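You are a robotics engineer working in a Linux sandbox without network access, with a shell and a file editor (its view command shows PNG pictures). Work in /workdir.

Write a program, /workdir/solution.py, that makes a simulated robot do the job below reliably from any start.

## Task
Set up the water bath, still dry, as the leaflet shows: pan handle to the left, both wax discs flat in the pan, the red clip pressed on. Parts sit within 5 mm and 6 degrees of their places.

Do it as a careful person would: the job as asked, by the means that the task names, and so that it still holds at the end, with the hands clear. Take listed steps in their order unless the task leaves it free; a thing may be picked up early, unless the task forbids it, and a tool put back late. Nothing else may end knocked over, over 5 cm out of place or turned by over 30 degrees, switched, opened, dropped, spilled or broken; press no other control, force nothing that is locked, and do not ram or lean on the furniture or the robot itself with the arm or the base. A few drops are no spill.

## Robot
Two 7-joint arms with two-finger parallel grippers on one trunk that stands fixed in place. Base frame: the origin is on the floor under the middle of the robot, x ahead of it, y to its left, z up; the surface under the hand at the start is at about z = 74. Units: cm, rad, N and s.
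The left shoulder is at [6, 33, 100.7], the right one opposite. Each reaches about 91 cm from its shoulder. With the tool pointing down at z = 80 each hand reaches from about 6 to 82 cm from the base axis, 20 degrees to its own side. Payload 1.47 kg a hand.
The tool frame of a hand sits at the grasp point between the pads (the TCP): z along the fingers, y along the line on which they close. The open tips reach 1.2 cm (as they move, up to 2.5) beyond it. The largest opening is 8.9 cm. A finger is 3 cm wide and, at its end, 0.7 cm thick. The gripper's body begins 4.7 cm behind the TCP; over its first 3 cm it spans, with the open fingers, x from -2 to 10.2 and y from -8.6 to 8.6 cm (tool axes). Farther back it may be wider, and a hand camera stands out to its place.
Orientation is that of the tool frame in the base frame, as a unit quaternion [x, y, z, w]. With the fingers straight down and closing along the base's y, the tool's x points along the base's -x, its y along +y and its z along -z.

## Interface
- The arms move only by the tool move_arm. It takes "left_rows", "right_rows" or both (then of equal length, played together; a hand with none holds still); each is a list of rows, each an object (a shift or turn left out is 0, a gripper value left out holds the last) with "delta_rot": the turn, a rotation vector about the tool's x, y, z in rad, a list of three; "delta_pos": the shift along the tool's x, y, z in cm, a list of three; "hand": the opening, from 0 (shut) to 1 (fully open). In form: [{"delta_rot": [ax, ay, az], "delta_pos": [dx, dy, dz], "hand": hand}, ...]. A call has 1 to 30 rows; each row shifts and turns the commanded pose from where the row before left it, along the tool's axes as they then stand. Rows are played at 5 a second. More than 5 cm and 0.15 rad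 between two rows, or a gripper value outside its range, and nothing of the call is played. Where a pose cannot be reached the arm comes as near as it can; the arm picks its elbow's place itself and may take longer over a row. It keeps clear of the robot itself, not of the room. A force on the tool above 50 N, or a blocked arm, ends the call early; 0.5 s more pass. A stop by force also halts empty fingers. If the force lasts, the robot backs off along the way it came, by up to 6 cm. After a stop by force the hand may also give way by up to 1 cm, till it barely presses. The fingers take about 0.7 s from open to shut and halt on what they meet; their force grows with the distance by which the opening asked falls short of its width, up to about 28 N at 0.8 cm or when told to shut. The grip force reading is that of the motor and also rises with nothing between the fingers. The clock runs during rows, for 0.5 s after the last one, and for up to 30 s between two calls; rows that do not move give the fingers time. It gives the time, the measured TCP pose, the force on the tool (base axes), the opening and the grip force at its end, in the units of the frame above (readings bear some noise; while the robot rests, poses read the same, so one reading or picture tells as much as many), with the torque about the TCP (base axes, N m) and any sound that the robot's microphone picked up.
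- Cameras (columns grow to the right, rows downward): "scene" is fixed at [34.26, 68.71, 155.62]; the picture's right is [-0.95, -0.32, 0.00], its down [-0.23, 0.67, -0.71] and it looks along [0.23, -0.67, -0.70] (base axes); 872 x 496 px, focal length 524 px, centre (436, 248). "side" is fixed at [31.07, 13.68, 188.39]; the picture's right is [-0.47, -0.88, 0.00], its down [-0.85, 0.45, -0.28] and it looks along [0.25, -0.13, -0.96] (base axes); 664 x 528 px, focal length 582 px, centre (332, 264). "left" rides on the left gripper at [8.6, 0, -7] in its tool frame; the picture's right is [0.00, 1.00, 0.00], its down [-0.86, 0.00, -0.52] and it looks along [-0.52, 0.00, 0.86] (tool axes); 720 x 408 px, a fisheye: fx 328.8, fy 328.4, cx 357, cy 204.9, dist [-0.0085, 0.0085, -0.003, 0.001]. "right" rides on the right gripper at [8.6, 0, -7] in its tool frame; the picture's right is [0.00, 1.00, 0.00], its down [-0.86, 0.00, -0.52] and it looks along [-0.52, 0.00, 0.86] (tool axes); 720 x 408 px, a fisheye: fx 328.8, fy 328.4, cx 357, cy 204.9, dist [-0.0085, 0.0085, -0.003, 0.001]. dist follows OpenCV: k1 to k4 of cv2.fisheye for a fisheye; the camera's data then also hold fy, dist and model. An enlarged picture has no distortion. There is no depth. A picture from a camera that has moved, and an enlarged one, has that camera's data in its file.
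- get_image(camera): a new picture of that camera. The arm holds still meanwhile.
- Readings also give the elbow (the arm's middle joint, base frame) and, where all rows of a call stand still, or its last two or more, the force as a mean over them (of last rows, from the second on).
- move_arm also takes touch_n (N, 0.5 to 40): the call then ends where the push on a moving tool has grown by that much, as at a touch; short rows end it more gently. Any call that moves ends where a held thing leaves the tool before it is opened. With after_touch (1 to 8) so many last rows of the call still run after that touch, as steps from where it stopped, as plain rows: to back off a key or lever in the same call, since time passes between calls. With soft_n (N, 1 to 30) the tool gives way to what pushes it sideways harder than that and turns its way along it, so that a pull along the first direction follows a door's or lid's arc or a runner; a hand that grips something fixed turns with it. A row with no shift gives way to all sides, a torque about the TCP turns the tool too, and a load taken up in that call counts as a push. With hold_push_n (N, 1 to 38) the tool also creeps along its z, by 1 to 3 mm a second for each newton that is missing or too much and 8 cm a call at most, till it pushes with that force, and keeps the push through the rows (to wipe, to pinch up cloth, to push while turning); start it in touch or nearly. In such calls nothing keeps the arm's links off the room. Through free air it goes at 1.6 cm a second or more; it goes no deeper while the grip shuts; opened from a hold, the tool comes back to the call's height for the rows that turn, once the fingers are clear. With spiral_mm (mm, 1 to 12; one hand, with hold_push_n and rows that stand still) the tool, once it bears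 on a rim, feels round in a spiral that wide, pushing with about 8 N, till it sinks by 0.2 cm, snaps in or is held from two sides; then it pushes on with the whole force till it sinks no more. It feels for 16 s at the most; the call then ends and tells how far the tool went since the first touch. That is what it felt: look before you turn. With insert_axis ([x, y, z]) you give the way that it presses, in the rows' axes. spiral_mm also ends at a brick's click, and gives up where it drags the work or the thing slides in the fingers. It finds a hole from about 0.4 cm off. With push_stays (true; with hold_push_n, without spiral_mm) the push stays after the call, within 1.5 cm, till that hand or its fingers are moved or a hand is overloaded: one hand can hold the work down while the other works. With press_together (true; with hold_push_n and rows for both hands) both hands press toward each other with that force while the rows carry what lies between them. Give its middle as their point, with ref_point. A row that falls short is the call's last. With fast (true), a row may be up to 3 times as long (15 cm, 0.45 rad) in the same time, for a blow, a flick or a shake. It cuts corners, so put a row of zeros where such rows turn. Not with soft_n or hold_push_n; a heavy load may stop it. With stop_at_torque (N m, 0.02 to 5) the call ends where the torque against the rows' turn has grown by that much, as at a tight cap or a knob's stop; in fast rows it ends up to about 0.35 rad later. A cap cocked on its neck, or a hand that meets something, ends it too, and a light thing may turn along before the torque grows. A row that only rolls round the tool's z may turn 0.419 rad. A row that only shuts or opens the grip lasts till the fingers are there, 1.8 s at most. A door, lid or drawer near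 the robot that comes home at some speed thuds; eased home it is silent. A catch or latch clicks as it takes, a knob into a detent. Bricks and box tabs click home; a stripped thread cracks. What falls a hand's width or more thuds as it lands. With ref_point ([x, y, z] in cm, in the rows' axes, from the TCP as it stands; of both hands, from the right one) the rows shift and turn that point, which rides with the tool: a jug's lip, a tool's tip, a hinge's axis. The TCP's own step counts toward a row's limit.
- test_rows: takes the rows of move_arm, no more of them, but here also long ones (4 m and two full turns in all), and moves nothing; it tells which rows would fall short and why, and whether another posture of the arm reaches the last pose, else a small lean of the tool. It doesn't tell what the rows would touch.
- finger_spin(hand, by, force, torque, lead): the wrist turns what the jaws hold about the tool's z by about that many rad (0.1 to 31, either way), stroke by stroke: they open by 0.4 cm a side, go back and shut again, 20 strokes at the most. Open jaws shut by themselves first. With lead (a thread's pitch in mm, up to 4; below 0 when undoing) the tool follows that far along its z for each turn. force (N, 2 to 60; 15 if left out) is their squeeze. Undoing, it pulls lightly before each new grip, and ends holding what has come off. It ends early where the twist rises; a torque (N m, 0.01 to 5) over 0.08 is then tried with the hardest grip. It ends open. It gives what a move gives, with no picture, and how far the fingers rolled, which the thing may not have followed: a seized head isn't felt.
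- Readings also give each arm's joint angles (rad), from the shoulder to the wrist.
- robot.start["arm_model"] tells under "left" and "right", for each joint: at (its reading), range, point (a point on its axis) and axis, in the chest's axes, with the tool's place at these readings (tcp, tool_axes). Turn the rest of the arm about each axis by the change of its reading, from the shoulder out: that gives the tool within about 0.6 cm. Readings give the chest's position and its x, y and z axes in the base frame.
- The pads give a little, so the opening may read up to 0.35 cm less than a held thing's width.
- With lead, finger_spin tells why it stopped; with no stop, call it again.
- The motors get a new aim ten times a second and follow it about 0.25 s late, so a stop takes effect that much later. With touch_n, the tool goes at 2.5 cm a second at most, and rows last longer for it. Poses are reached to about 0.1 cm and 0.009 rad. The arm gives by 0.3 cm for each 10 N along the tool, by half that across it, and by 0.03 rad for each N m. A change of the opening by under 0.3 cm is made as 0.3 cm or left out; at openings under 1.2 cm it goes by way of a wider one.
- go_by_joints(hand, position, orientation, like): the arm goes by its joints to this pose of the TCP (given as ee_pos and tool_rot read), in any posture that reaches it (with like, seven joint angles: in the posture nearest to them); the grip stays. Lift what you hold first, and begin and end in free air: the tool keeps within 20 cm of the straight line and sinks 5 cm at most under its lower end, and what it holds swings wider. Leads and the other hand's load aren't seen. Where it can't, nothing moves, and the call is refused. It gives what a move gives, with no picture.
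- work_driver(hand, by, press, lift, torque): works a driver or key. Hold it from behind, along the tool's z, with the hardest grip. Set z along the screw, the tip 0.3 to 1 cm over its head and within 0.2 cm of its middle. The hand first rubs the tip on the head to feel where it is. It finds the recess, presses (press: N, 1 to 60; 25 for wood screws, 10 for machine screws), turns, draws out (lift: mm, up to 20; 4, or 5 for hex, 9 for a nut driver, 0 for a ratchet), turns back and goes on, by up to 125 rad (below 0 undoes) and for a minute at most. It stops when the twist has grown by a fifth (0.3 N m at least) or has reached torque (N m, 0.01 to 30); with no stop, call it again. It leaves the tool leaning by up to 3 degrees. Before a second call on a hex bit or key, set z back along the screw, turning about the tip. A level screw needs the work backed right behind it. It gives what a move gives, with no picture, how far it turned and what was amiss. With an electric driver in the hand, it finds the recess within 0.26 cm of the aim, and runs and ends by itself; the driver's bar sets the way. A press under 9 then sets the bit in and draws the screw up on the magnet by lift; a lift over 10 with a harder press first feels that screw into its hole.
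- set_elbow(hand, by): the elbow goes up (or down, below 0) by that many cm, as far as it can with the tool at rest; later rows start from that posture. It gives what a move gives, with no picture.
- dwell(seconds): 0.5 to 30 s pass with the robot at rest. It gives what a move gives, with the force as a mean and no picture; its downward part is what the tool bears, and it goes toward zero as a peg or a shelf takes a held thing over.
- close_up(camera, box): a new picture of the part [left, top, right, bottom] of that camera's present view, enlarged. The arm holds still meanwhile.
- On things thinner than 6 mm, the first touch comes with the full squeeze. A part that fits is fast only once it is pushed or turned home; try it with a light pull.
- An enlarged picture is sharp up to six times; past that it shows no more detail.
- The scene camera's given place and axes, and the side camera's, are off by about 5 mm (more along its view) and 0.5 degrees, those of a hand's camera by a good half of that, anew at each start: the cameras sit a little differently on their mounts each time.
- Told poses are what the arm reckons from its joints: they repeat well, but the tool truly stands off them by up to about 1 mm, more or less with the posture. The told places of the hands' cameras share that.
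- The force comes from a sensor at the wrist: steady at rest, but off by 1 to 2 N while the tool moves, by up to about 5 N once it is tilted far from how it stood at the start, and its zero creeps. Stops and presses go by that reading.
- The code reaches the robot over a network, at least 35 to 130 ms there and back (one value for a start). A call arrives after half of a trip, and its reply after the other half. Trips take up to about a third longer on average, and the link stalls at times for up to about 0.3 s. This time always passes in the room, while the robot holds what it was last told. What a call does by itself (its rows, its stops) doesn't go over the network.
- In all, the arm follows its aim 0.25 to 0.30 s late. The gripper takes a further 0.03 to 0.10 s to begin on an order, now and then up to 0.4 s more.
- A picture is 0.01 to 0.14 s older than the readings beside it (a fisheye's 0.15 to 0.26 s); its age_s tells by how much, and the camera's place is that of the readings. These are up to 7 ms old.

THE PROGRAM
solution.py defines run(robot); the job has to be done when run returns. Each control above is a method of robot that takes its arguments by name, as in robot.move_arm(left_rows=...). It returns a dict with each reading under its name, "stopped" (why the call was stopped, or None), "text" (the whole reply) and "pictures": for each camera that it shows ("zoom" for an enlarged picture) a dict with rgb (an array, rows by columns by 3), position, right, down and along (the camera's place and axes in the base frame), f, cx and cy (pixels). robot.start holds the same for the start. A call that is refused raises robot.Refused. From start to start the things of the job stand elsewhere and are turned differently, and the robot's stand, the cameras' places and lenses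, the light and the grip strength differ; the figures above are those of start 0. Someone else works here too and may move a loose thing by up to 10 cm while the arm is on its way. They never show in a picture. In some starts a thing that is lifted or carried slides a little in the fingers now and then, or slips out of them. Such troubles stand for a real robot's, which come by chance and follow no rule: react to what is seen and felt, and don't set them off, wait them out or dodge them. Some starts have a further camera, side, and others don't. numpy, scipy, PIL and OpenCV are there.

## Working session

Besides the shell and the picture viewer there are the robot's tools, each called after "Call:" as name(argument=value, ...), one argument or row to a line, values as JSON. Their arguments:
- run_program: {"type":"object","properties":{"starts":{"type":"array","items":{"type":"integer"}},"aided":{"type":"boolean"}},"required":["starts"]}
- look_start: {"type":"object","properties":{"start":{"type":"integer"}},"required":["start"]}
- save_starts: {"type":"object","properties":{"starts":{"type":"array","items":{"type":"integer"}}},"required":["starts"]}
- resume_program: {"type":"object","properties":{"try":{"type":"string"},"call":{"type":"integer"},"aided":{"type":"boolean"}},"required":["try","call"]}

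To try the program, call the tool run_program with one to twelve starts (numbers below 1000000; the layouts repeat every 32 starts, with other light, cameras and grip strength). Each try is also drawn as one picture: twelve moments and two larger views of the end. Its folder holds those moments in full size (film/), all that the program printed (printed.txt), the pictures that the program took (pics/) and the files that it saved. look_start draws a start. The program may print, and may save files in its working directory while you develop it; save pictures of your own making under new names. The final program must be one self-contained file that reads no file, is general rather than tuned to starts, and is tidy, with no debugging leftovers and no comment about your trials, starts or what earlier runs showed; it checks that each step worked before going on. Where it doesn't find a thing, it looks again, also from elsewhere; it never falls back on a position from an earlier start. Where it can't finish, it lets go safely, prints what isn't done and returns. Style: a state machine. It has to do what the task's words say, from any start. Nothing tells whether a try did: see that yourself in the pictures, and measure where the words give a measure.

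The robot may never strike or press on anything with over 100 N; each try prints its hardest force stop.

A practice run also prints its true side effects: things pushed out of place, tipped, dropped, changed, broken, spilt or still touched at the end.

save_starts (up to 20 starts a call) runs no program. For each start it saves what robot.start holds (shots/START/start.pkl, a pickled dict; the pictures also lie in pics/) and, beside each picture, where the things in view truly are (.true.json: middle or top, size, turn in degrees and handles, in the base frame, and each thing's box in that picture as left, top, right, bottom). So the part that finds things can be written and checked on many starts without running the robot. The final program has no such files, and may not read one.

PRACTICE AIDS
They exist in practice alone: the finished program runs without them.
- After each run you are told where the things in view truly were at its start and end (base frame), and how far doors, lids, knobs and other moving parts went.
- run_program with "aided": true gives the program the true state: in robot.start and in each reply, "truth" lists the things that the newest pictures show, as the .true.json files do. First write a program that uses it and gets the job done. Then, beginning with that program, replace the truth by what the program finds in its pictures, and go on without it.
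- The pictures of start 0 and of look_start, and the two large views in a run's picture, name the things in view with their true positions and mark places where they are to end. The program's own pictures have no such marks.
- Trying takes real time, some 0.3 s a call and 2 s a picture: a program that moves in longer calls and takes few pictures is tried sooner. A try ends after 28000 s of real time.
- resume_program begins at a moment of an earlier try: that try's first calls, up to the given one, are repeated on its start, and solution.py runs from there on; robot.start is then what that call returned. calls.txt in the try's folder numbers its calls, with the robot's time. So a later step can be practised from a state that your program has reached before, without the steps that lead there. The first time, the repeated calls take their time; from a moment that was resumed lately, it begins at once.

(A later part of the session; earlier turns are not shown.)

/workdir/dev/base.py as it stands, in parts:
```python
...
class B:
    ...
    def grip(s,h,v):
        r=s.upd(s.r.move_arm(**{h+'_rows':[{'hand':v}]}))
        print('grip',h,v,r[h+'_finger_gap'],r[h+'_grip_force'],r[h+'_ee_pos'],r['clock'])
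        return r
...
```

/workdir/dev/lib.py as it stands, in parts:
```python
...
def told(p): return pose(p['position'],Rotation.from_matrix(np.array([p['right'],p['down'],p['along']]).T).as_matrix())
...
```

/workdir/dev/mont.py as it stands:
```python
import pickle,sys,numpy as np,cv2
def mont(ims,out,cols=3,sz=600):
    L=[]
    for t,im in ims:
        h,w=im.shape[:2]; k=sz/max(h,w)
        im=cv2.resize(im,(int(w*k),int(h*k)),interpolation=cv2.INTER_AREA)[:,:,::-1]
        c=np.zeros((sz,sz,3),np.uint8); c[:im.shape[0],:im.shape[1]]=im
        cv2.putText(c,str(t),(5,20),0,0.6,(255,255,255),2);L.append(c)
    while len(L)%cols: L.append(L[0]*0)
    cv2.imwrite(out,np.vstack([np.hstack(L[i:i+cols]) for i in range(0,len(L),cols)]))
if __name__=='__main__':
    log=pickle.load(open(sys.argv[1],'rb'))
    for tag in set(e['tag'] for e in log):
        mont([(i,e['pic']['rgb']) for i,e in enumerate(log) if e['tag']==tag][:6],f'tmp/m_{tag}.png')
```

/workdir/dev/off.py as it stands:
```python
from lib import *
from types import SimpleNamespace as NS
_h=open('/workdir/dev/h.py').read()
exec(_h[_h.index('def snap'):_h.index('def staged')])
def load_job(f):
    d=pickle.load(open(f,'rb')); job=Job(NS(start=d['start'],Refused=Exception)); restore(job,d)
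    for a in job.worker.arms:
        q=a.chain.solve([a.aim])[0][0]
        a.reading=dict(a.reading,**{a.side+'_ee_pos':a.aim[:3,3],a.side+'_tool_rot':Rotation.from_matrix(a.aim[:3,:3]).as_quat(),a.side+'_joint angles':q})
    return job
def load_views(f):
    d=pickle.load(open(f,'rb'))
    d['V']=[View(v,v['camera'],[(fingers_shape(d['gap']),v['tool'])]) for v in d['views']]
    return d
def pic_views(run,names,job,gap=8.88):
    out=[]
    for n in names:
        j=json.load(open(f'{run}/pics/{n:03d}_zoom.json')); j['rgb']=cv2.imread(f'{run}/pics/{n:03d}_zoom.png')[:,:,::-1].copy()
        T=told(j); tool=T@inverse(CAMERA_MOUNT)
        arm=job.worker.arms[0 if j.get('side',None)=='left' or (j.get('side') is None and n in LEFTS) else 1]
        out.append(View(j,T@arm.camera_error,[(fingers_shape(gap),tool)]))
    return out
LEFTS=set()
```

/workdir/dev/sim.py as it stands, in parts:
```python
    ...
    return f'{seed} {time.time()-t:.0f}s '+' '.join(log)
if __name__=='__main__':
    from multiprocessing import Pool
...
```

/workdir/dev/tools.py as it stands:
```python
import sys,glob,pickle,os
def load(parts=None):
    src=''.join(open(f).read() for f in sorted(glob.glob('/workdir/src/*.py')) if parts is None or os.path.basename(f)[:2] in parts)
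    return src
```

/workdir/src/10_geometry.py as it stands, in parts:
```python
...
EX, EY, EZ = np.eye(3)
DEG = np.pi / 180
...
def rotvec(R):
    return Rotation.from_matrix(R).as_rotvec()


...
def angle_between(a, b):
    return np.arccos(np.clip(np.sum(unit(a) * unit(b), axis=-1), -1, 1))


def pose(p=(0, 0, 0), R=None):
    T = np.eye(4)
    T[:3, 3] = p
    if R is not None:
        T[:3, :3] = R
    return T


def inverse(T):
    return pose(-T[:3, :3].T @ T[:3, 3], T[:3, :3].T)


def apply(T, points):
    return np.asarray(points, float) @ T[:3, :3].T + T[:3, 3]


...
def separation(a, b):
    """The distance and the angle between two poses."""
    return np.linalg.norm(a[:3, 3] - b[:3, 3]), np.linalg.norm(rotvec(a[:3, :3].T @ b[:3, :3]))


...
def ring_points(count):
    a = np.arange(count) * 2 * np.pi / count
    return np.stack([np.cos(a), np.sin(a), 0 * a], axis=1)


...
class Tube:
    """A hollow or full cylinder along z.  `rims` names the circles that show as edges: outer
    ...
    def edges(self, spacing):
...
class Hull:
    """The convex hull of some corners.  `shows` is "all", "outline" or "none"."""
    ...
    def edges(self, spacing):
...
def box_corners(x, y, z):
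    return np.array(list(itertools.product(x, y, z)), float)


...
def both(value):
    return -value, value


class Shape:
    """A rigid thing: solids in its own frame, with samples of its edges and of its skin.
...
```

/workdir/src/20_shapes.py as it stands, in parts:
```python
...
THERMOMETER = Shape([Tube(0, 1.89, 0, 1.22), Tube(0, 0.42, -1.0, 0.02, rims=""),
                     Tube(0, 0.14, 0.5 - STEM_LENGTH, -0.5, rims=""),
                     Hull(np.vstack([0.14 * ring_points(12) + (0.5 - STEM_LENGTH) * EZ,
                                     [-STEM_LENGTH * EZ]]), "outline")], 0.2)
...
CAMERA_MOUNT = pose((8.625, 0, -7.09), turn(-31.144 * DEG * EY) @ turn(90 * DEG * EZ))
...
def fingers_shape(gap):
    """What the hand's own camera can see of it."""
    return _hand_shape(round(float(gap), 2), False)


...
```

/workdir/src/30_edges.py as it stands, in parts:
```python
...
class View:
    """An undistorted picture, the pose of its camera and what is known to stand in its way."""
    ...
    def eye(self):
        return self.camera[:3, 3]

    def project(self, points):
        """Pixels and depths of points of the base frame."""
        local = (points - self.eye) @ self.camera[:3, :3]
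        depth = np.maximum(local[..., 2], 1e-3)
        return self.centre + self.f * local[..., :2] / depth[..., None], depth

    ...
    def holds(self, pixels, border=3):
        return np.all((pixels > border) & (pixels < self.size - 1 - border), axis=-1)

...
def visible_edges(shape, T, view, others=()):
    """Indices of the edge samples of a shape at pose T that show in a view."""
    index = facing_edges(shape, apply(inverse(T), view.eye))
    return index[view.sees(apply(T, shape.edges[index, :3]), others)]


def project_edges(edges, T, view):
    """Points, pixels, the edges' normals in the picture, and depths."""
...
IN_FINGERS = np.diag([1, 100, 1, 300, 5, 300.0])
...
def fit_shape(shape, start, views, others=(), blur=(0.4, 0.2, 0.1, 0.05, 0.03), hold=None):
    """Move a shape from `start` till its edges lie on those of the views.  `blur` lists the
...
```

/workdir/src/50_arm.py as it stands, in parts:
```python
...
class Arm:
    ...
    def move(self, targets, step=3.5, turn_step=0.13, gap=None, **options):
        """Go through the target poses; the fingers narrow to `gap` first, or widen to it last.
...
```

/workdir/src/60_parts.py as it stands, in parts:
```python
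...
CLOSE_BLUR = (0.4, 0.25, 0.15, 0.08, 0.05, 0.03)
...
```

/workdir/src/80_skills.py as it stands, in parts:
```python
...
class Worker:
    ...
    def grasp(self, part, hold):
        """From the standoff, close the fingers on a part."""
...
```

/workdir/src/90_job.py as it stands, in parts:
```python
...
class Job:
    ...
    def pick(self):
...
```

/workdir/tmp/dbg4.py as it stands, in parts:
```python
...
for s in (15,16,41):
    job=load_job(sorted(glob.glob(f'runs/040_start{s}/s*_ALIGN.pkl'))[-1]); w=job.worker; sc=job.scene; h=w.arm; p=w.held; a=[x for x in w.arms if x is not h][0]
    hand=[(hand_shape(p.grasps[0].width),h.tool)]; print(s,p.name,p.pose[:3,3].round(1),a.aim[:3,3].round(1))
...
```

```bash
cd /workdir; for d in 045_start96 045_start101 045_start103; do echo == $d; awk '/PLAN clip/{buf=""} {buf=buf"\n"$0} END{print buf}' runs/$d/dev.txt | grep -v "CHOOSE\|CHECK\|PICK\|CARRY\|REVIEW\|ALIGN" | sed -E 's/ [0-9.]+ \[[0-9. ]+\] [0-9]+ d/ d/; s/ spread.*//; s/ +/ /g' | cut -c1-150 | head -42; done
```

```text
== 045_start96

#283 t538 w565 cpu56 PLAN clip
 plan True 1.3 l w2.36 g4.0 c0.4 sl30 at[73.75 8.12 78.8 ] cam-90 -> l w2.36 g3.1 c0.2 sl30 at[ 62.93 -11.63 95.13] cam-91
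 #286 glance clip d [-0.02 0.02 -0. 0. -0. 0.07] at [73.73 9.15 75.37] tilt 0.0 hd -90.1
 #293 measure_grip clip d [ 0.11 -0. -0.02 0.1 -0.79 -0.4 ] at [73.75 12.17 80.42] tilt 0.7 hd -90.5
 #296 measure_grip clip d [ 0.01 0. -0.01 -0.1 0.03 -0.04] at [ 63.03 -10.58 94.77] tilt 0.3 hd -90.4
 #298 glance pan d [ 0.04 -0.02 0. 0. -0. -0. ] at [63.02 -6.98 83.05] tilt 0.0 hd -90.6
 #306 watch clip d [ 0.06 -0.06 0.08 -0.2 0.58 0.49]
 #306 watch pan d [ 0.07 -0.06 0.1 -0. -0. -0.1 ]
#307 t575 w608 cpu58 PLACE clip
 #308 move_arm stop: stopped in row 18 (left hand): touch [] [-0.7 -1.4 1.7]
 #311 move_arm stop: stopped in row 7 (left hand): touch [] [-0.6 -1.5 1.7]
 #314 move_arm stop: stopped in row 7 (left hand): touch [] [-0.3 -1.6 1.7]
 #317 move_arm stop: stopped in row 8 (left hand): touch [] [-0.3 -1.3 1.4]
 #320 move_arm stop: stopped in row 7 (left hand): touch [] [-0.3 -1.4 0.7]
 #323 move_arm stop: stopped in row 9 (left hand): touch [] [-0.5 -1.3 0.8]
 #334 inspect clip d [-0. 0.04 0.07 -2.43 0.86 -0.12] at [ 63.06 -10.66 91.83] tilt 2.7 hd -90.6
 err [0.01 0.02 0.07] [0.08 2.71]
#334 t622 w666 cpu60 PRESS clip
 #337 move_arm stop: stopped in row 7 (right hand): touch [] [-0.3 0. 0.8]
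 #348 move_arm stop: ['heard: snap'] [-0.6 -3.4 31.2]
 #359 inspect collar d [ 0.04 0.01 -0.01 -0. -0. 0.21] at [63.13 -6.9 86.34] tilt 0.0 hd 90.6
 #366 inspect pan d [ 0.04 0.12 -0.03 0. -0. 0.29] at [63.13 -6.85 83.08] tilt 0.0 hd -90.4
 #372 inspect upper wax disc d [ 0.13 0.12 -0.12 -0. 0. 0. ] at [63.09 -6.97 85.05] tilt 0.0 hd 75.0
 #378 inspect clip d [ 0.02 -0.06 0.01 -0. 0. -1.28] at [ 63.12 -10.58 91.74] tilt 0.0 hd -91.7
 #385 inspect thermometer d [ 0.27 0.31 0.09 -0.67 -0.74 -0.01] at [ 56.71 -22.61 77.22] tilt 90.5 hd -139.9
#385 t696 w743 cpu65 PLAN thermometer
 plan True 2.0 r w3.78 g5.4 c0.6 sl36 at[ 57.44 -23.15 78.65] cam135 -> r w3.78 g4.5 c0.7 sl55 at[62.46 -8.48 95.83] cam118
 #389 glance thermometer d [ 0.01 -0.01 -0. 0. 0. 0. ] at [ 56.72 -22.62 77.22] tilt 90.5 hd -139.9
 #396 measure_grip thermometer d [ 0.04 -0.01 -0.02 0.18 -1.84 -0.26] at [ 59.45 -24.65 82.09] tilt 92.4 hd -165.6
 #399 measure_grip thermometer d [-0.01 0.01 -0. -0.27 0.05 0.41] at [ 63.22 -9.74 102.93] tilt 0.6 hd -62.1
 #401 glance clip d [ 0.05 -0.11 0. -0. -0. 0. ] at [ 63.17 -10.69 91.74] tilt 0.0 hd -91.7
#403 t726 w772 cpu67 PLACE thermometer
 #404 move_arm stop: stopped in row 15 (right hand): touch [] [0.1 0.5 0.8]
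 #407 move_arm stop: stopped in row 7 (right hand): touch [] [0.2 0.1 0.8]
 #410 move_arm stop: stopped in row 8 (right hand): touch [] [0.1 0.1 0.9]
 #413 move_arm stop: stopped in row 9 (right hand): touch [] [0.2 0.4 0. ]
 #417 move_arm stop: stopped in row 30 (right hand): touch [] [0.1 0.1 1.2]
 #428 inspect thermometer d [ 0.1 -0.09 -0.02 1.45 0.63 -0.01] at [ 63.22 -10.16 94.92] tilt 1.5 hd -62.0
 err [ 0.3 0.04 -0.02] [0.3 1.46]
 #435 inspect collar d [ 0.01 -0.15 0.01 0. 0. 0.18] at [63.15 -7.05 86.35] tilt 0.0 hd 90.7
 #441 inspect pan d [ 0.01 -0.48 -0.01 -0. -0. 1.59] at [63.14 -7.34 83.07] tilt 0.0 hd -88.8
== 045_start101

#301 t543 w573 cpu66 PLAN clip
 plan True 0.4 l w2.36 g4.0 c0.0 sl10 at[53.72 -9.61 78.57] cam-160 -> l w2.36 g3.1 c0.2 sl10 at[63.26 -1.8 95.03] cam-90
 #306 glance clip d [ 0.05 0.04 -0. -0. 0. 0.34] at [54.88 -9.16 75.31] tilt 0.0 hd -159.4
 #313 measure_grip clip d [ 0.11 0. -0.04 0.06 0.13 -0.09] at [55.73 -8.82 79.65] tilt 0.1 hd -159.3
 #316 measure_grip clip d [-0.02 -0.01 0.04 -0.14 -0.43 -0.14] at [63.28 -0.65 94.94] tilt 0.8 hd -90.6
 #318 glance pan d [ 0.02 -0.01 0. -0. 0. -0. ] at [63.3 3.05 83.12] tilt 0.0 hd -90.1
 #326 watch clip d [ 0.04 -0.11 0.01 -0.65 0.41 0.02]
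 #326 watch pan d [-0.01 -0.04 -0.02 0. 0. -0.08]
#327 t590 w622 cpu69 PLACE clip
 #328 move_arm stop: stopped in row 17 (left hand): touch [] [-0.2 0.5 0.8]
 #331 move_arm stop: stopped in row 17 (left hand): touch [] [0.1 0.5 0.3]
 #341 inspect clip d [-0.04 -0.03 0.11 -2.1 1.69 -2.7 ] at [63.19 -0.65 91.86] tilt 2.6 hd -92.6
 err [-0. -0.08 0.11] [0.14 3.58]
#341 t609 w651 cpu70 PRESS clip
 #345 move_arm stop: stopped in row 7 (right hand): touch [] [-0.2 -0.7 0.8]
 #357 move_arm stop: ['heard: snap'] [-1.9 -4.5 32. ]
 #369 inspect collar d [ 0.01 0.06 -0.02 0. -0. 0.15] at [63.19 3.14 86.38] tilt 0.0 hd 90.5
 #376 inspect pan d [-0.04 0.07 0.04 0. -0. -1.34] at [63.25 3.09 83.14] tilt 0.0 hd -91.5
 #382 inspect upper wax disc d [-0.02 0.01 0.07 0. 0. -0. ] at [63.16 3.02 85.2 ] tilt 0.0 hd 104.9
 #388 inspect clip d [ 0.01 -0.04 -0.02 0. -0. -0.52] at [63.16 -0.63 91.78] tilt 0.0 hd -92.1
 #396 inspect thermometer d [-0.3 0.22 0.03 0.08 -0.04 0.62] at [64.59 19.62 77.27] tilt 90.1 hd -25.5
#396 t696 w736 cpu75 PLAN thermometer
 plan True 1.7 l w3.78 g5.4 c0.4 sl45 at[65.1 20.63 78.63] cam-114 -> l w3.78 g4.5 c0.4 sl45 at[63.24 1.57 96.1 ] cam88
 #401 glance thermometer d [-0.01 0.06 -0. -0. -0. -0.12] at [64.58 19.67 77.27] tilt 90.1 hd -25.6
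 #408 measure_grip thermometer d [ 0.19 0.02 -0.17 -0.11 1.7 0.11] at [66.47 23.5 81.23] tilt 88.3 hd -18.4
 #411 measure_grip thermometer d [-0.03 0.04 0.04 0.12 0.05 -0.11] at [ 63.11 0.17 103.04] tilt 0.4 hd -107.4
 #413 glance clip d [ 0.07 -0.06 0. -0. 0. 0. ] at [63.23 -0.69 91.78] tilt 0.0 hd -92.1
 #421 watch thermometer d [ 0.01 0.06 -0.08 0.08 0.08 -0. ]
 #421 watch clip d [-0.06 0.1 -0.04 0. 0. 0.17]
#422 t743 w783 cpu79 PLACE thermometer
 #425 move_arm stop: stopped in row 6 (left hand): touch [] [-0.5 1.5 -0.1]
 #434 inspect thermometer d [ 0.05 0.09 0.03 0.05 -1.45 -0. ] at [63.2 0.33 94.98] tilt 1.3 hd -106.9
 err [-0.11 -0. 0.03] [0.11 1.26]
 #441 inspect collar d [ 0.05 -0.01 0.01 -0. 0. 0.06] at [63.25 3.13 86.39] tilt 0.0 hd 90.5
 #447 inspect pan d [-0. 0.09 0.02 -0. -0. -0.57] at [63.25 3.18 83.16] tilt 0.0 hd -92.1
 #453 inspect upper wax disc d [ 0.01 0.1 -0.04 -0. -0. 0. ] at [63.17 3.12 85.16] tilt 0.0 hd 104.9
 #459 inspect thermometer d [ 0.04 -0.02 -0.02 0. -0. 0. ] at [63.18 0.31 94.99] tilt 0.0 hd -92.1
#459 t812 w861 cpu83 FINISH thermometer
 * FINAL pot:0.14/0.1 tri:0.06/0.2 col:0.22/0.5 pan:0.32/2.3 low:0.07/0.0 upp:0.05/0.0 cli:0.00/0.0 the:0.05/0.0
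end #461 t818 w865
== 045_start103

#386 t716 w730 cpu86 PLAN clip
 plan True 1.3 r w2.36 g4.0 c0.0 sl20 at[ 61.99 -13.14 78.77] cam-92 -> r w2.36 g3.1 c0.9 sl20 at[62.85 -7.18 95.19] cam89
 #389 glance clip d [-0.01 0.03 0. 0. -0. 0.14] at [ 61.93 -14.45 75.39] tilt 0.0 hd 88.4
 #396 measure_grip clip d [ 0.03 -0. 0.02 -0.25 0.18 0.12] at [ 61.88 -15.92 79.62] tilt 0.4 hd 88.3
 #400 measure_grip clip d [-0.01 0. 0.02 -0. 0.19 -0.17] at [62.79 -5.83 95. ] tilt 0.4 hd -90.9
 #402 glance pan d [ 0. -0.07 0. -0. -0. 0. ] at [62.93 -2.23 83.15] tilt 0.0 hd -90.8
#404 t746 w767 cpu88 PLACE clip
 #405 move_arm stop: stopped in row 17 (right hand): touch [] [-1.5 -0.6 1. ]
 #408 move_arm stop: stopped in row 17 (right hand): touch [] [-1.4 -0.5 1. ]
 #419 inspect clip d [-0.01 -0. 0.16 -2.28 2.27 -0.64] at [62.89 -5.84 91.96] tilt 3.4 hd -91.5
 err [-0.06 0.01 0.16] [0.2 3.44]
#419 t774 w799 cpu89 PRESS clip
 #422 move_arm stop: stopped in row 8 (right hand): touch [] [-1. -0.6 0.8]
 #433 move_arm stop: ['heard: snap'] [-3.2 -5.2 31.8]
 #444 inspect collar d [ 0.06 0.01 -0.02 -0. 0. 0.25] at [62.92 -2.03 86.46] tilt 0.0 hd -89.4
 #450 inspect pan d [ 0.04 0.13 -0.02 0. 0. -0.33] at [62.97 -2.1 83.13] tilt 0.0 hd -91.1
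 #456 inspect upper wax disc d [ 0.05 0.06 0.01 0. -0. 0. ] at [63.03 -1.95 85.18] tilt 0.0 hd -120.2
 #462 inspect clip d [-0.02 0.02 0.1 -0. -0. -0.04] at [62.88 -5.75 91.88] tilt 0.0 hd -91.2
 #471 inspect thermometer d [-0.04 -0.01 0.06 -0.11 1.05 0.06] at [51.26 13.3 77.21] tilt 90.0 hd -84.1
#471 t860 w892 cpu94 PLAN thermometer
 plan True 1.8 r w3.78 g5.4 c0.3 sl36 at[50.36 13.38 78.64] cam11 -> r w3.78 g4.5 c0.7 sl55 at[63.24 -6.32 95.97] cam-76
 #475 glance thermometer d [-0.04 0.04 0. 0. 0. 0.1 ] at [51.23 13.34 77.21] tilt 90.0 hd -84.0
 #482 measure_grip thermometer d [-0.03 0. 0.06 -0.11 -1.84 0.16] at [47.78 13.57 82.15] tilt 92.1 hd -67.1
 #486 measure_grip thermometer d [-0. 0.01 0. 0.13 -0.01 -0.19] at [ 62.86 -4.83 103.12] tilt 0.3 hd 103.8
 #488 glance clip d [ 0.02 -0.02 -0. -0. 0. 0. ] at [62.91 -5.77 91.88] tilt 0.0 hd -91.2
 #496 watch thermometer d [-0.18 -0.02 0.06 2.69 0.63 0.01]
 #496 watch clip d [-0.04 -0.05 -0.12 -0. -0. -0.27]
#500 t925 w959 cpu97 PLACE thermometer
 #501 move_arm stop: stopped in row 16 (right hand): touch [] [-1.3 -1.3 0.1]
 #505 move_arm stop: stopped in row 26 (right hand): touch [] [-1. -1.1 1.4]
 #516 inspect thermometer d [-0.11 -0.17 0.08 -0.19 0.17 -0. ] at [62.72 -5.17 95.06] tilt 0.0 hd -46.5
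 err [ 0.19 -0.16 0.08] [0.27 0. ]
 #522 inspect collar d [-0. -0.01 -0. 0. 0. -0.07] at [62.92 -2.04 86.46] tilt 0.0 hd -89.5
 #530 inspect pan d [-0.06 -0.21 0. -0. -0. -2.62] at [62.91 -2.3 83.14] tilt 0.0 hd -93.8
 #536 inspect upper wax disc d [-0.07 -0.22 -0.03 -0. 0. 0. ] at [62.96 -2.17 85.15] tilt 0.0 hd -120.2
 #542 inspect thermometer d [ 0.01 -0.04 0.05 -0. -0. -0. ] at [62.74 -5.18 95.04] tilt 0.0 hd -93.8
#542 t1011 w1038 cpu102 ADJUST pan
 #547 glance pan d [ 0. -0. -0. -0. -0. -0.] at [62.92 -2.31 83.14] tilt 0.0 hd -93.8
#552 t1034 w1060 cpu103 PLACE pan
 #555 measure_grip pan d [-0.06 0.2 0.05 1.24 -0.15 -2.11] at [62.94 -2.26 84.13] tilt 0.7 hd -96.0
 #556 move_arm stop: stopped in row 16 (left hand): touch [] [-1.2 -0.2 -1.2]
```

```bash
cd /workdir; cat dev/lib.py | head -40; cat > tmp/th.py <<'E'
import sys,glob,json; sys.path.insert(0,'/workdir/dev')
from off import *
def case(run):
    """holder's last view of the thermometer + pose from the watcher"""
    al=sorted(glob.glob(run+'/s*_ALIGN.pkl')); pl=sorted(glob.glob(run+'/s*_PLACE.pkl'))
    al=[f for f in al if pickle.load(open(f,'rb'))['part']==8]
    if not al: return None
    a=al[-1]; n=int(os.path.basename(a)[1:].split('_')[0])
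    p=[f for f in pl if int(os.path.basename(f)[1:].split('_')[0])>=n]
    if not p: return None
    ja,jp=load_job(a),load_job(p[0])
    if jp.worker.held is not jp.scene.thermometer or np.allclose(ja.worker.grip.tool,jp.worker.grip.tool): return None
    arm=ja.worker.arm; best=None
    for f in sorted(glob.glob(run+'/pics/*_zoom.json')):
        j=json.load(open(f)); T=told(j); tool=T@inverse(CAMERA_MOUNT)
        if separation(tool,arm.aim)[0]<0.6 and separation(tool,arm.aim)[1]<0.06:
            j['rgb']=cv2.imread(f.replace('.json','.png'))[:,:,::-1].copy()
            v=View(j,T@arm.camera_error,[(fingers_shape(3.6),tool)])
            P=tool@inverse(ja.worker.grip.tool)
            if v.holds(v.project(apply(P,np.array([[0,0,-7.6],[0,0,1.2]])))[0],-30).all(): best=(v,tool)
    if best is None: return None
    v,tool=best
    return dict(run=run,v=v,tool=tool,own=tool@inverse(ja.worker.grip.tool),watch=tool@inverse(jp.worker.grip.tool),plan=tool@inverse(ja.move.pick.grasp.tool),job=ja)
if __name__=='__main__':
    C=[c for r in sorted(glob.glob('/workdir/runs/04[025]_*')) if (c:=case(r))]
    for c in C:
        d=inverse(c['tool'])@c['watch']@inverse(c['own'])@c['tool']; R=c['tool'][:3,:3]
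        print(c['run'][14:],(c['watch'][:3,3]-c['own'][:3,3])@R,rotvec(d[:3,:3])/DEG,'slant',round(angle_between(c['tool'][:3,2],-EZ)/DEG))
    pickle.dump([{k:v for k,v in c.items() if k not in('job','v')}|dict(pic=dict(rgb=c['v'].rgb,f=c['v'].f,cx=c['v'].centre[0]+.5,cy=c['v'].centre[1]+.5),camera=c['v'].camera) for c in C],open('/workdir/tmp/th.pkl','wb'))
E
python3 tmp/th.py
```

```text
import sys; sys.path.insert(0,'/workdir/dev')
from tools import *
from mont import mont
import time,json
exec(load())
np.set_printoptions(precision=3,suppress=True,linewidth=170)
def told(p): return pose(p['position'],Rotation.from_matrix(np.array([p['right'],p['down'],p['along']]).T).as_matrix())
def mkview(e,err=None):
    T=told(e['pic']); return View(e['pic'],T@(np.eye(4) if err is None else err[e['cam']]),[(fingers_shape(e['state'][e['cam']+'_finger_gap']),T@inverse(CAMERA_MOUNT))])
def overlay(v,items,others=(),crop=True,out=600,pad=30):
    px=[]
    for sh,T in items:
        i=visible_edges(sh,T,v,others); px.append(project_edges(sh.edges[i],T,v)[1])
    px=np.vstack(px)
    lo,hi=(px.min(0)-pad,px.max(0)+pad) if crop and len(px) else (np.zeros(2),v.size)
    k=out/max(hi-lo); M=np.array([[k,0,-k*lo[0]],[0,k,-k*lo[1]]])
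    im=cv2.warpAffine(v.rgb,M,(out,out),flags=cv2.INTER_CUBIC); im=np.clip(im*1.3,0,255).astype(np.uint8)
    for u in (px-lo)*k: cv2.circle(im,(int(u[0]*16),int(u[1]*16)),16,(0,255,0),-1,cv2.LINE_AA,4)
    return im
def vec(T): return np.r_[T[:3,3],rotvec(T[:3,:3])/DEG]
def calib(e):
    v=mkview(e); sh,T=v.covers.pop(); 
    f=fit_shape(sh,T,[v],blur=(.3,.2,.1,.05,.03,.02,.015),hold=np.diag([10,10,10,4e4,4e4,4e4]))
    return inverse(v.camera)@T@inverse(f.pose)@v.camera,f
def survey(k,run='008'):
    log=pickle.load(open(f'/workdir/runs/{run}_start{k}/log.pkl','rb'))
    err={e['cam']:calib(e)[0] for e in log if e['tag']=='fingers'}
    truth={(t['name'],tuple(t['centre'])):t for e in log for t in e['truth'] or []}
    tr={}
    for (n,c),t in truth.items():
        if not any(np.linalg.norm(np.subtract(c,u['centre']))<1 for u in tr.get(n,[])): tr.setdefault(n,[]).append(t)
    return [mkview(e,err) for e in log if e['tag']=='survey'],[mkview(e,err) for e in log if e['tag']=='leaflet'],tr
040_start13 [-0.081 -0.045  0.02 ] [-0.329 -2.518  0.508] slant 57
040_start18 [-0.226  0.09   0.129] [-0.07  -3.3    0.094] slant 57
040_start19 [-0.011  0.074 -0.057] [ 0.258 -3.37  -0.37 ] slant 57
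040_start37 [-0.025  0.011 -0.044] [ 0.372 -0.726 -0.366] slant 45
040_start41 [-0.093  0.027  0.109] [ 0.054 -3.175 -0.067] slant 56
040_start43 [-0.08  -0.036 -0.092] [-0.297 -2.912  0.458] slant 57
040_start44 [-0.115 -0.053  0.025] [-0.091 -2.871  0.162] slant 56
040_start50 [ 0.009 -0.038 -0.016] [ 0.071 -0.253 -0.069] slant 45
040_start52 [-0.083 -0.003 -0.011] [-0.218 -3.225  0.314] slant 56
040_start9 [-0.227 -0.075 -0.137] [-0.129 -2.985  0.186] slant 58
042_start65 [-0.056 -0.101  0.06 ] [-0.17  -2.953  0.335] slant 61
042_start66 [-0.205 -0.114 -0.009] [ 0.006 -4.83   0.021] slant 50
042_start67 [-0.088  0.089  0.034] [-0.086 -3.269  0.108] slant 57
042_start68 [-0.069 -0.037 -0.172] [ 0.495 -2.323 -0.477] slant 45
042_start70 [-0.072  0.064  0.062] [-0.048 -2.917  0.035] slant 57
042_start71 [-0.139 -0.007  0.016] [ 0.15  -3.467 -0.197] slant 57
042_start72 [-0.202  0.125 -0.023] [ 0.263 -3.677 -0.364] slant 56
042_start74 [-0.08   0.039  0.139] [-0.032 -2.869  0.039] slant 56
042_start76 [-0.142  0.061 -0.009] [-0.064 -3.368  0.086] slant 57
042_start78 [-0.155  0.084 -0.051] [ 0.022 -3.349 -0.067] slant 57
045_start100 [-0.166 -0.06   0.116] [ 0.102 -3.345 -0.121] slant 57
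045_start101 [0.075 0.003 0.018] [ 0.067  0.054 -0.063] slant 44
045_start102 [ 0.011 -0.105  0.144] [ 0.377 -3.106 -0.6  ] slant 57
045_start103 [-0.053  0.179 -0.011] [-0.001 -2.685  0.004] slant 57
045_start81 [-0.169  0.153  0.05 ] [ 0.078 -3.286 -0.129] slant 57
045_start82 [ 0.045  0.17  -0.269] [-0.079  0.457  0.078] slant 44
045_start83 [ 0.088  0.131 -0.115] [-0.111 -1.675  0.147] slant 55
045_start84 [-0.199  0.145 -0.043] [ 0.307 -3.8   -0.419] slant 57
045_start97 [-0.019  0.069 -0.005] [-0.003 -2.476  0.025] slant 57
045_start98 [-0.017  0.007 -0.122] [-0.028 -3.25  -0.004] slant 57
045_start99 [-0.146  0.099 -0.061] [-0.258 -2.692  0.401] slant 57
```

```bash
cd /workdir; cat > tmp/th2.py <<'E'
import sys; sys.path.insert(0,'/workdir/dev')
from off import *
import lib
C=pickle.load(open('/workdir/tmp/th.pkl','rb'))
def V(c): return View(c['pic'],c['camera'],[(fingers_shape(3.6),c['tool'])])
def crop(v,T,pts,out=520,pad=25):
    q=v.project(apply(T,np.array(pts,float)))[0]; lo,hi=q.min(0)-pad,q.max(0)+pad
    k=out/max(hi-lo); M=np.array([[k,0,-k*lo[0]],[0,k,-k*lo[1]]])
    im=cv2.warpAffine(v.rgb,M,(out,out),flags=cv2.INTER_CUBIC); im=np.clip(im*1.5,0,255).astype(np.uint8)
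    return im,lo,k
if __name__=='__main__':
  rows=[]
  for name in ('045_start100','042_start74'):
    c=[c for c in C if c['run'].endswith(name)][0]; v=V(c); ims=[]
    for pts in (box_corners(both(1.6),both(1.6),(-1,1.2)),[(0,0,-7.7),(0,0,-6.5)]):
        im,lo,k=crop(v,c['own'],pts,700 if len(pts)>2 else 700)
        for T,col in((c['own'],(255,0,0)),(c['watch'],(0,255,0))):
            px=project_edges(THERMOMETER.edges[visible_edges(THERMOMETER,T,v)],T,v)[1]
            for u in (px-lo)*k: cv2.circle(im,(int(u[0]*16),int(u[1]*16)),24,col,-1,cv2.LINE_AA,4)
        ims.append(im)
    rows.append(np.hstack(ims))
  cv2.imwrite('/workdir/tmp/x.png',np.vstack(rows)[:,:,::-1])
E
python3 tmp/th2.py
```

```text
(no output)
```

View /workdir/tmp/x.png

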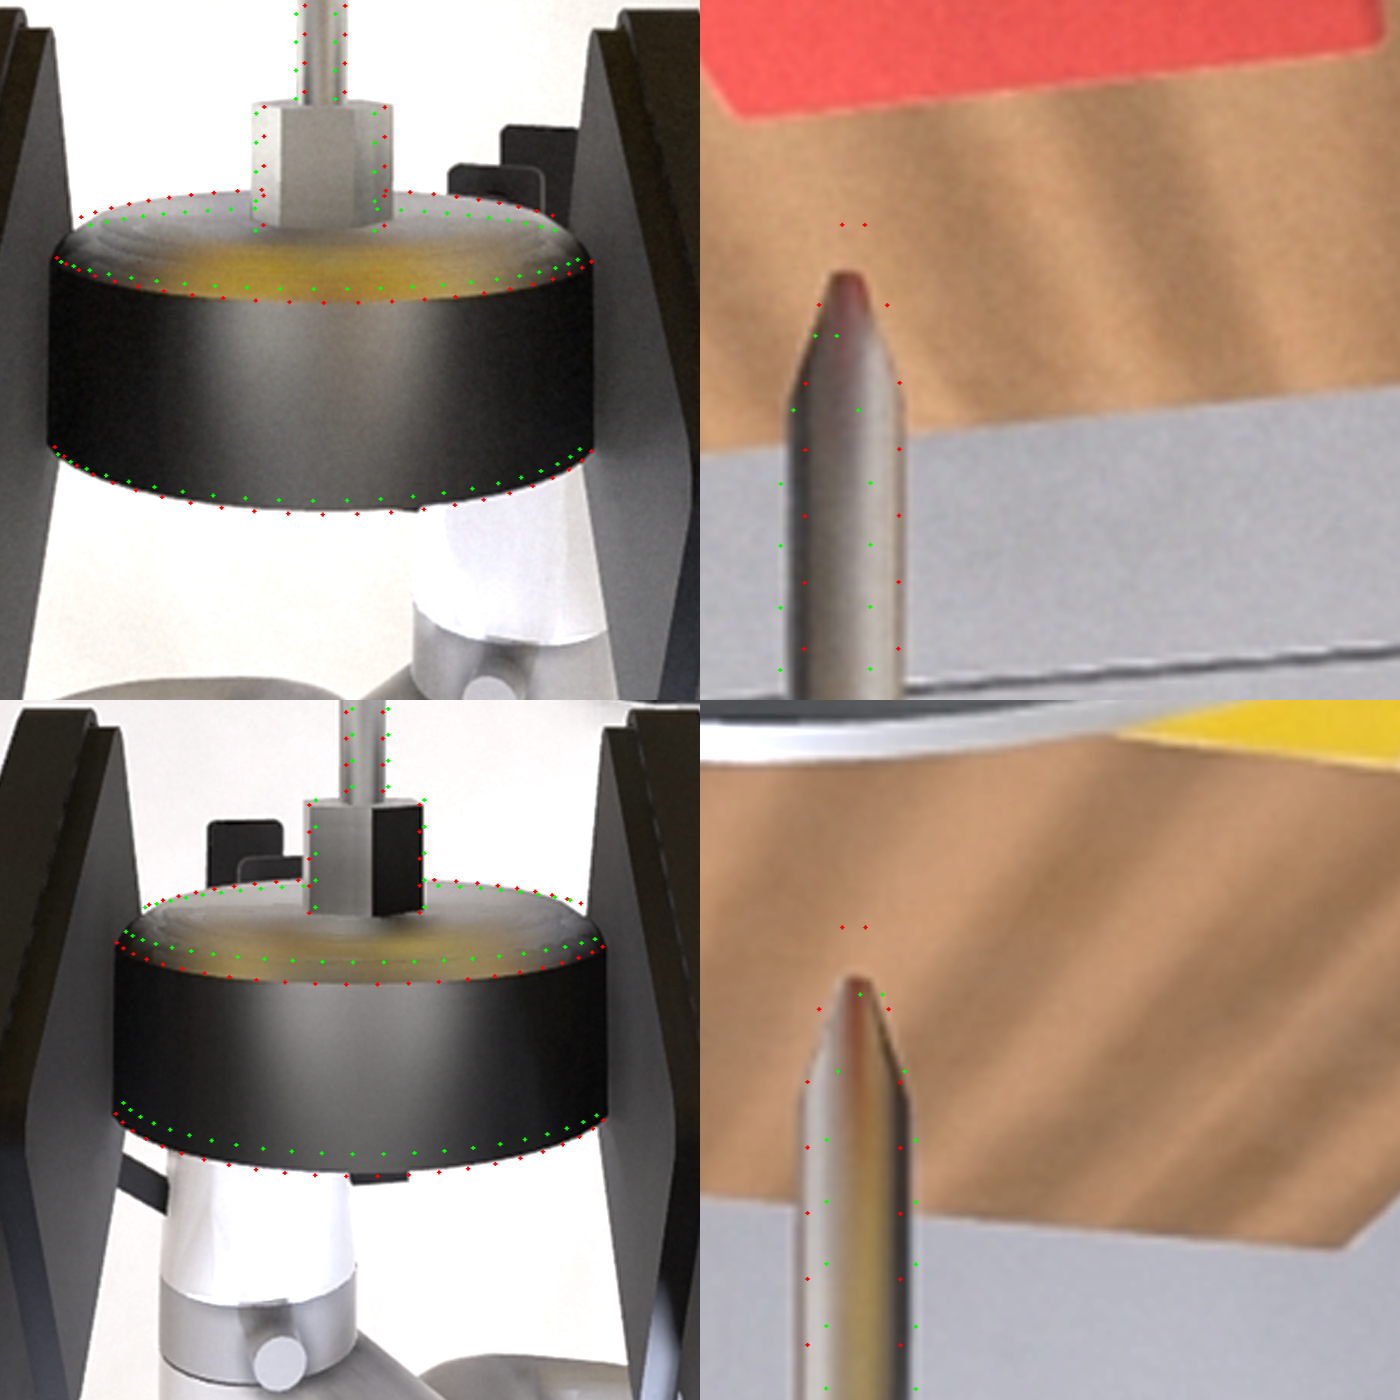

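```bash
cd /workdir; sed -n 95,295p src/10_geometry.py; grep -n "THERMOMETER_LOOKS" -A4 src/40_search.py | head -20
```

```text
    shows where it is no outline."""
    columns = [np.broadcast_to(c, np.shape(points)) for c in (points, tangent, face_a, face_b)]
    return np.hstack(columns + [np.full((len(points), 1), float(crease))])


def line_points(a, b, spacing):
    count = max(1, int(np.linalg.norm(b - a) / spacing + 0.37))
    return a + np.outer((np.arange(count) + 0.5) / count, b - a)


class Tube:
    """A hollow or full cylinder along z.  `rims` names the circles that show as edges: outer
    (o) or inner (i), top (t) or bottom (b)."""

    def __init__(self, inner, outer, z0, z1, at=(0, 0), rims="ot ob it ib", sides=True):
        self.inner, self.outer, self.z0, self.z1 = inner, outer, z0, z1
        self.at = np.array([at[0], at[1], 0.0])
        self.rims, self.sides = rims.split(), sides

    def edges(self, spacing):
        rows = []
        for rim in self.rims:
            radius, side = (self.outer, 1) if rim[0] == "o" else (self.inner, -1)
            z, face = (self.z1, EZ) if rim[1] == "t" else (self.z0, -EZ)
            if radius > 0:
                out = ring_points(max(12, int(2 * np.pi * radius / spacing + 0.37)))
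                rows.append(edge_rows(self.at + radius * out + z * EZ, np.cross(EZ, out),
                                      face, side * out, True))
        if self.sides:
            half = turn(EZ * np.pi / 64)
            for out in ring_points(64):
                foot = self.at + self.outer * out
                line = line_points(foot + self.z0 * EZ, foot + self.z1 * EZ, spacing)
                rows.append(edge_rows(line, EZ, half @ out, half.T @ out, False))
        return rows

    def distance(self, points):
        r = np.hypot(points[..., 0] - self.at[0], points[..., 1] - self.at[1])
        dr = np.maximum(r - self.outer, self.inner - r) if self.inner else r - self.outer
        dz = np.maximum(points[..., 2] - self.z1, self.z0 - points[..., 2])
        return np.hypot(np.maximum(dr, 0), np.maximum(dz, 0)) + np.minimum(np.maximum(dr, dz), 0)

    def blocks(self, points, eye, grow):
        """Which of the lines from the points to the eye pass through the solid."""
        start, way = points - self.at, eye - points
        dz = np.where(np.abs(way[:, 2]) < 1e-9, 1e-9, way[:, 2])
        ta, tb = (self.z0 - grow - start[:, 2]) / dz, (self.z1 + grow - start[:, 2]) / dz
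        a = np.sum(way[:, :2] ** 2, axis=1) + 1e-12
        mid = -np.sum(way[:, :2] * start[:, :2], axis=1) / a
        miss = np.sum((start[:, :2] + mid[:, None] * way[:, :2]) ** 2, axis=1)
        half = np.sqrt(np.maximum((self.outer + grow) ** 2 - miss, 0) / a)
        near = np.maximum(np.maximum(np.minimum(ta, tb), mid - half), 0)
        far = np.minimum(np.minimum(np.maximum(ta, tb), mid + half), 1)
        if not self.inner:
            return near < far
        half = np.sqrt(np.maximum((self.inner - grow) ** 2 - miss, 0) / a)
        return (near < far) & ((near < mid - half) | (far > mid + half))

    def outline(self):
        ring = self.at + self.outer * ring_points(24)
        return np.vstack([ring + self.z0 * EZ, ring + self.z1 * EZ])

    def skin(self, spacing):
        spacing = min(spacing, 0.8)
        levels = np.linspace(self.z0, self.z1, int((self.z1 - self.z0) / spacing) + 2)
        radii = np.linspace(self.inner, self.outer, int((self.outer - self.inner) / spacing) + 2)
        circles = [(self.outer, z) for z in levels]
        circles += [(r, z) for r in radii[:-1] for z in (self.z0, self.z1)]
        return np.vstack([self.at + r * ring_points(int(2 * np.pi * r / spacing) + 4) + z * EZ
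                          for r, z in circles])


class Hull:
    """The convex hull of some corners.  `shows` is "all", "outline" or "none"."""

    def __init__(self, corners, shows="all"):
        self.hull = ConvexHull(np.asarray(corners, float))
        self.planes = np.unique(np.round(self.hull.equations, 6), axis=0)
        self.shows = shows

    def _lines(self):
        hull = self.hull
        for i, (triangle, neighbours) in enumerate(zip(hull.simplices, hull.neighbors)):
            for k, j in enumerate(neighbours):
                na, nb = hull.equations[i, :3], hull.equations[j, :3]
                if i < j and na @ nb < 0.9999:
                    ends = sorted(np.delete(triangle, k))
                    yield ends, na, nb

    def edges(self, spacing):
        rows = []
        if self.shows != "none":
            for ends, na, nb in sorted(self._lines(), key=lambda line: line[0]):
                a, b = self.hull.points[ends]
                if np.linalg.norm(b - a) > spacing / 2:
                    rows.append(edge_rows(line_points(a, b, spacing), unit(b - a), na, nb,
                                          self.shows == "all" and na @ nb < 0.6))
        return rows

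    def distance(self, points):
        return np.max(points @ self.planes[:, :3].T + self.planes[:, 3], axis=-1)

    def blocks(self, points, eye, grow):
        height = points @ self.planes[:, :3].T + self.planes[:, 3] - grow
        rate = (eye - points) @ self.planes[:, :3].T
        t = -height / np.where(np.abs(rate) < 1e-9, 1e-9, rate)
        leaving = rate > -1e-9
        near = np.maximum(np.where(leaving, 0, t).max(axis=1), 0)
        far = np.minimum(np.where(leaving, t, 1).min(axis=1), 1)
        return near < far

    def outline(self):
        return self.hull.points[self.hull.vertices]

    def skin(self, spacing):
        points = [self.outline()]
        points += [line_points(*self.hull.points[ends], spacing) for ends, _, _ in self._lines()]
        for a, b, c in self.hull.points[self.hull.simplices]:
            n = int(np.sqrt(np.linalg.norm(np.cross(b - a, c - a))) / spacing) + 1
            points += [[a + (b - a) * i / n + (c - a) * j / n]
                       for i in range(1, n) for j in range(1, n - i + 1)]
        return np.vstack(points)


def box_corners(x, y, z):
    return np.array(list(itertools.product(x, y, z)), float)


def box(x, y, z, shows="all", bevel=0.0, yaw=0.0):
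    """A box between pairs of limits, its edges cut back by `bevel`, turned about z."""
    if bevel:
        limits = np.sort([x, y, z], axis=1)
        inset = limits + [bevel, -bevel]
        corners = np.vstack([box_corners(*[limits[k] if k == axis else inset[k] for k in range(3)])
                             for axis in range(3)])
    else:
        corners = box_corners(x, y, z)
    return Hull(corners @ turn(EZ * yaw).T, shows)


def prism(outline, z0, z1, shows="all"):
    return Hull([(x, y, z) for x, y in outline for z in (z0, z1)], shows)


def both(value):
    return -value, value


class Shape:
    """A rigid thing: solids in its own frame, with samples of its edges and of its skin.
    `marks` add edges but no matter."""

    def __init__(self, solids, spacing=0.4, marks=()):
        self.solids, self.spacing, self.marks = list(solids), spacing, list(marks)
        outlines = [solid.outline() for solid in self.solids]
        self.bounds = [(o.min(axis=0), o.max(axis=0)) for o in outlines]
        self.outline = np.vstack(outlines)
        self.centre = (self.outline.min(axis=0) + self.outline.max(axis=0)) / 2
        self.radius = np.linalg.norm(self.outline - self.centre, axis=1).max()

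    @cached_property
    def edges(self):
        return np.vstack([rows for solid in self.solids + self.marks
                          for rows in solid.edges(self.spacing)])

    @cached_property
    def skin(self):
        return np.vstack([solid.skin(np.clip(np.linalg.norm(high - low) / 12, 0.4, 2.5))
                          for solid, (low, high) in zip(self.solids, self.bounds)])

    def gap_to(self, points, most):
        """The least distance from the points to the shape, up to `most`."""
        points = points[np.sum((points - self.centre) ** 2, axis=1) < (self.radius + most) ** 2]
        for solid, (low, high) in zip(self.solids, self.bounds):
            near = points[np.all((points > low - abs(most)) & (points < high + abs(most)), axis=1)]
            if len(near):
                most = min(most, solid.distance(near).min())
        return most

    def blocks(self, points, eye, grow):
        way = eye - points
        along = np.sum((self.centre - points) * way, axis=1) / np.sum(way ** 2, axis=1)
        nearest = points + np.clip(along, 0, 1)[:, None] * way
        near = np.linalg.norm(nearest - self.centre, axis=1) < self.radius + grow
        hidden = np.zeros(len(points), bool)
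        if near.any():
            hidden[near] = np.any([s.blocks(points[near], eye, grow) for s in self.solids], axis=0)
        return hidden


def clearance(shape, T, things, most):
    """The least distance, up to `most`, between a shape at pose T and (shape, pose) pairs."""
    centre, least = apply(T, shape.centre), most
    for other, place in things:
        if np.linalg.norm(apply(place, other.centre) - centre) < shape.radius + other.radius + least:
            relative = inverse(place) @ T
            gap = other.gap_to(apply(relative, shape.skin), max(least, 1.0))
            if gap < 1.0 and other.radius < 20:
                gap = shape.gap_to(apply(inverse(relative), other.skin), gap)
            least = min(least, gap)
    return least
244:THERMOMETER_LOOKS = Looks(THERMOMETER, leaning((90,), 90),
245-                          [(GREY, spots_along((0, 0, -6.8), (0, 0, -0.5), 8)), (GREY, spots_round(1, 0.6))]
246-                          + [(NOT_GREY, spots_along((0, y, -7), (0, y, -2), 5)) for y in both(0.8)],
247-                          odd_stances=leaning((180,), 1) + leaning((66, 77), 72))
248-
```

```bash
cd /workdir; cat > tmp/th3.py <<'E'
import sys; sys.path.insert(0,'/workdir/tmp')
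from th2 import *
VS=[V(c) for c in C]
def shape(rb=1.65,hb=.2,rs=.16,L=7.6,tip=.4,rt=.05,R=1.89,H=1.22,rn=.46):
    return Shape([Tube(0,R,0,H),Hull(np.vstack([1.85*ring_points(36),rb*ring_points(36)-hb*EZ]),'outline'),
        Tube(0,rn,-1.0,0,rims=""),Tube(0,rs,tip-L,-0.5,rims=""),
        Hull(np.vstack([rs*ring_points(12)+(tip-L)*EZ,rt*ring_points(12)-L*EZ]),"outline")],0.2)
def ev(sh,label='',full=False):
    out=[]
    for c,v in zip(C,VS):
        tool=c['tool']; axes=np.kron(np.eye(2),tool[:3,:3]); R=tool[:3,:3]
        f=max((fit_shape(sh,s,[v],(),CLOSE_BLUR[3:],axes@IN_FINGERS@axes.T) for s in (c['own'],c['watch'])),key=lambda f:f.score)
        tipd=(apply(c['watch'],-7.6*EZ)-apply(f.pose,-7.6*EZ))
        ax=c['watch'][:3,2]; side=np.cross(R[:,1],ax)
        out.append([f.score,(c['watch'][:3,3]-f.pose[:3,3])@side,(c['watch'][:3,3]-f.pose[:3,3])@ax,tipd@side,(rotvec(c['watch'][:3,:3]@f.pose[:3,:3].T)@R)[1]/DEG])
    out=np.array(out); print(label,'mean',out.mean(0),'sd',out.std(0),flush=True)
    if full: print(out)
    return out
if __name__=='__main__':
    ev(THERMOMETER,'old')
    ev(shape(),'new')
    for k,vals in dict(rb=(1.5,1.75),hb=(.15,.25),rs=(.15,.17,.18),L=(7.5,7.7),R=(1.9,1.91),H=(1.2,1.18),rn=(.43,.49)).items():
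        for x in vals: ev(shape(**{k:x}),f'{k}={x}')
E
time python3 tmp/th3.py
```

```text
old mean [ 0.774  0.045  0.08   0.423 -2.852] sd [0.034 0.09  0.074 0.206 1.045]
new mean [ 0.85  -0.123 -0.015 -0.024 -0.744] sd [0.026 0.089 0.081 0.096 0.441]
rb=1.5 mean [ 0.841 -0.07   0.009  0.091 -1.215] sd [0.027 0.082 0.076 0.103 0.598]
rb=1.75 mean [ 0.842 -0.169 -0.033 -0.106 -0.475] sd [0.027 0.09  0.086 0.101 0.414]
hb=0.15 mean [ 0.843 -0.062  0.015  0.13  -1.453] sd [0.03  0.099 0.077 0.093 0.748]
hb=0.25 mean [ 0.838 -0.209 -0.05  -0.197 -0.088] sd [0.03  0.085 0.089 0.12  0.458]
rs=0.15 mean [ 0.835 -0.127 -0.016 -0.029 -0.738] sd [0.021 0.093 0.082 0.106 0.445]
rs=0.17 mean [ 0.86  -0.132 -0.017 -0.033 -0.749] sd [0.036 0.086 0.081 0.096 0.441]
rs=0.18 mean [ 0.859 -0.147 -0.019 -0.046 -0.765] sd [0.044 0.086 0.081 0.094 0.416]
L=7.5 mean [ 0.847 -0.125 -0.015 -0.025 -0.759] sd [0.028 0.087 0.082 0.102 0.477]
L=7.7 mean [ 0.852 -0.141 -0.019 -0.046 -0.721] sd [0.026 0.09  0.081 0.095 0.426]
R=1.9 mean [ 0.848 -0.143 -0.017 -0.043 -0.759] sd [0.026 0.088 0.082 0.095 0.448]
R=1.91 mean [ 0.845 -0.163 -0.019 -0.061 -0.769] sd [0.025 0.091 0.083 0.096 0.449]
H=1.2 mean [ 0.856 -0.019 -0.006  0.061 -0.603] sd [0.026 0.09  0.077 0.096 0.387]
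H=1.18 mean [ 0.857  0.079  0.002  0.141 -0.462] sd [0.027 0.092 0.074 0.097 0.353]
rn=0.43 mean [ 0.838 -0.122 -0.015 -0.023 -0.745] sd [0.027 0.086 0.081 0.094 0.442]
rn=0.49 mean [ 0.853 -0.14  -0.018 -0.037 -0.774] sd [0.025 0.084 0.082 0.096 0.45 ]
real	0m10.466s
user	0m10.490s
sys	0m0.156s
```

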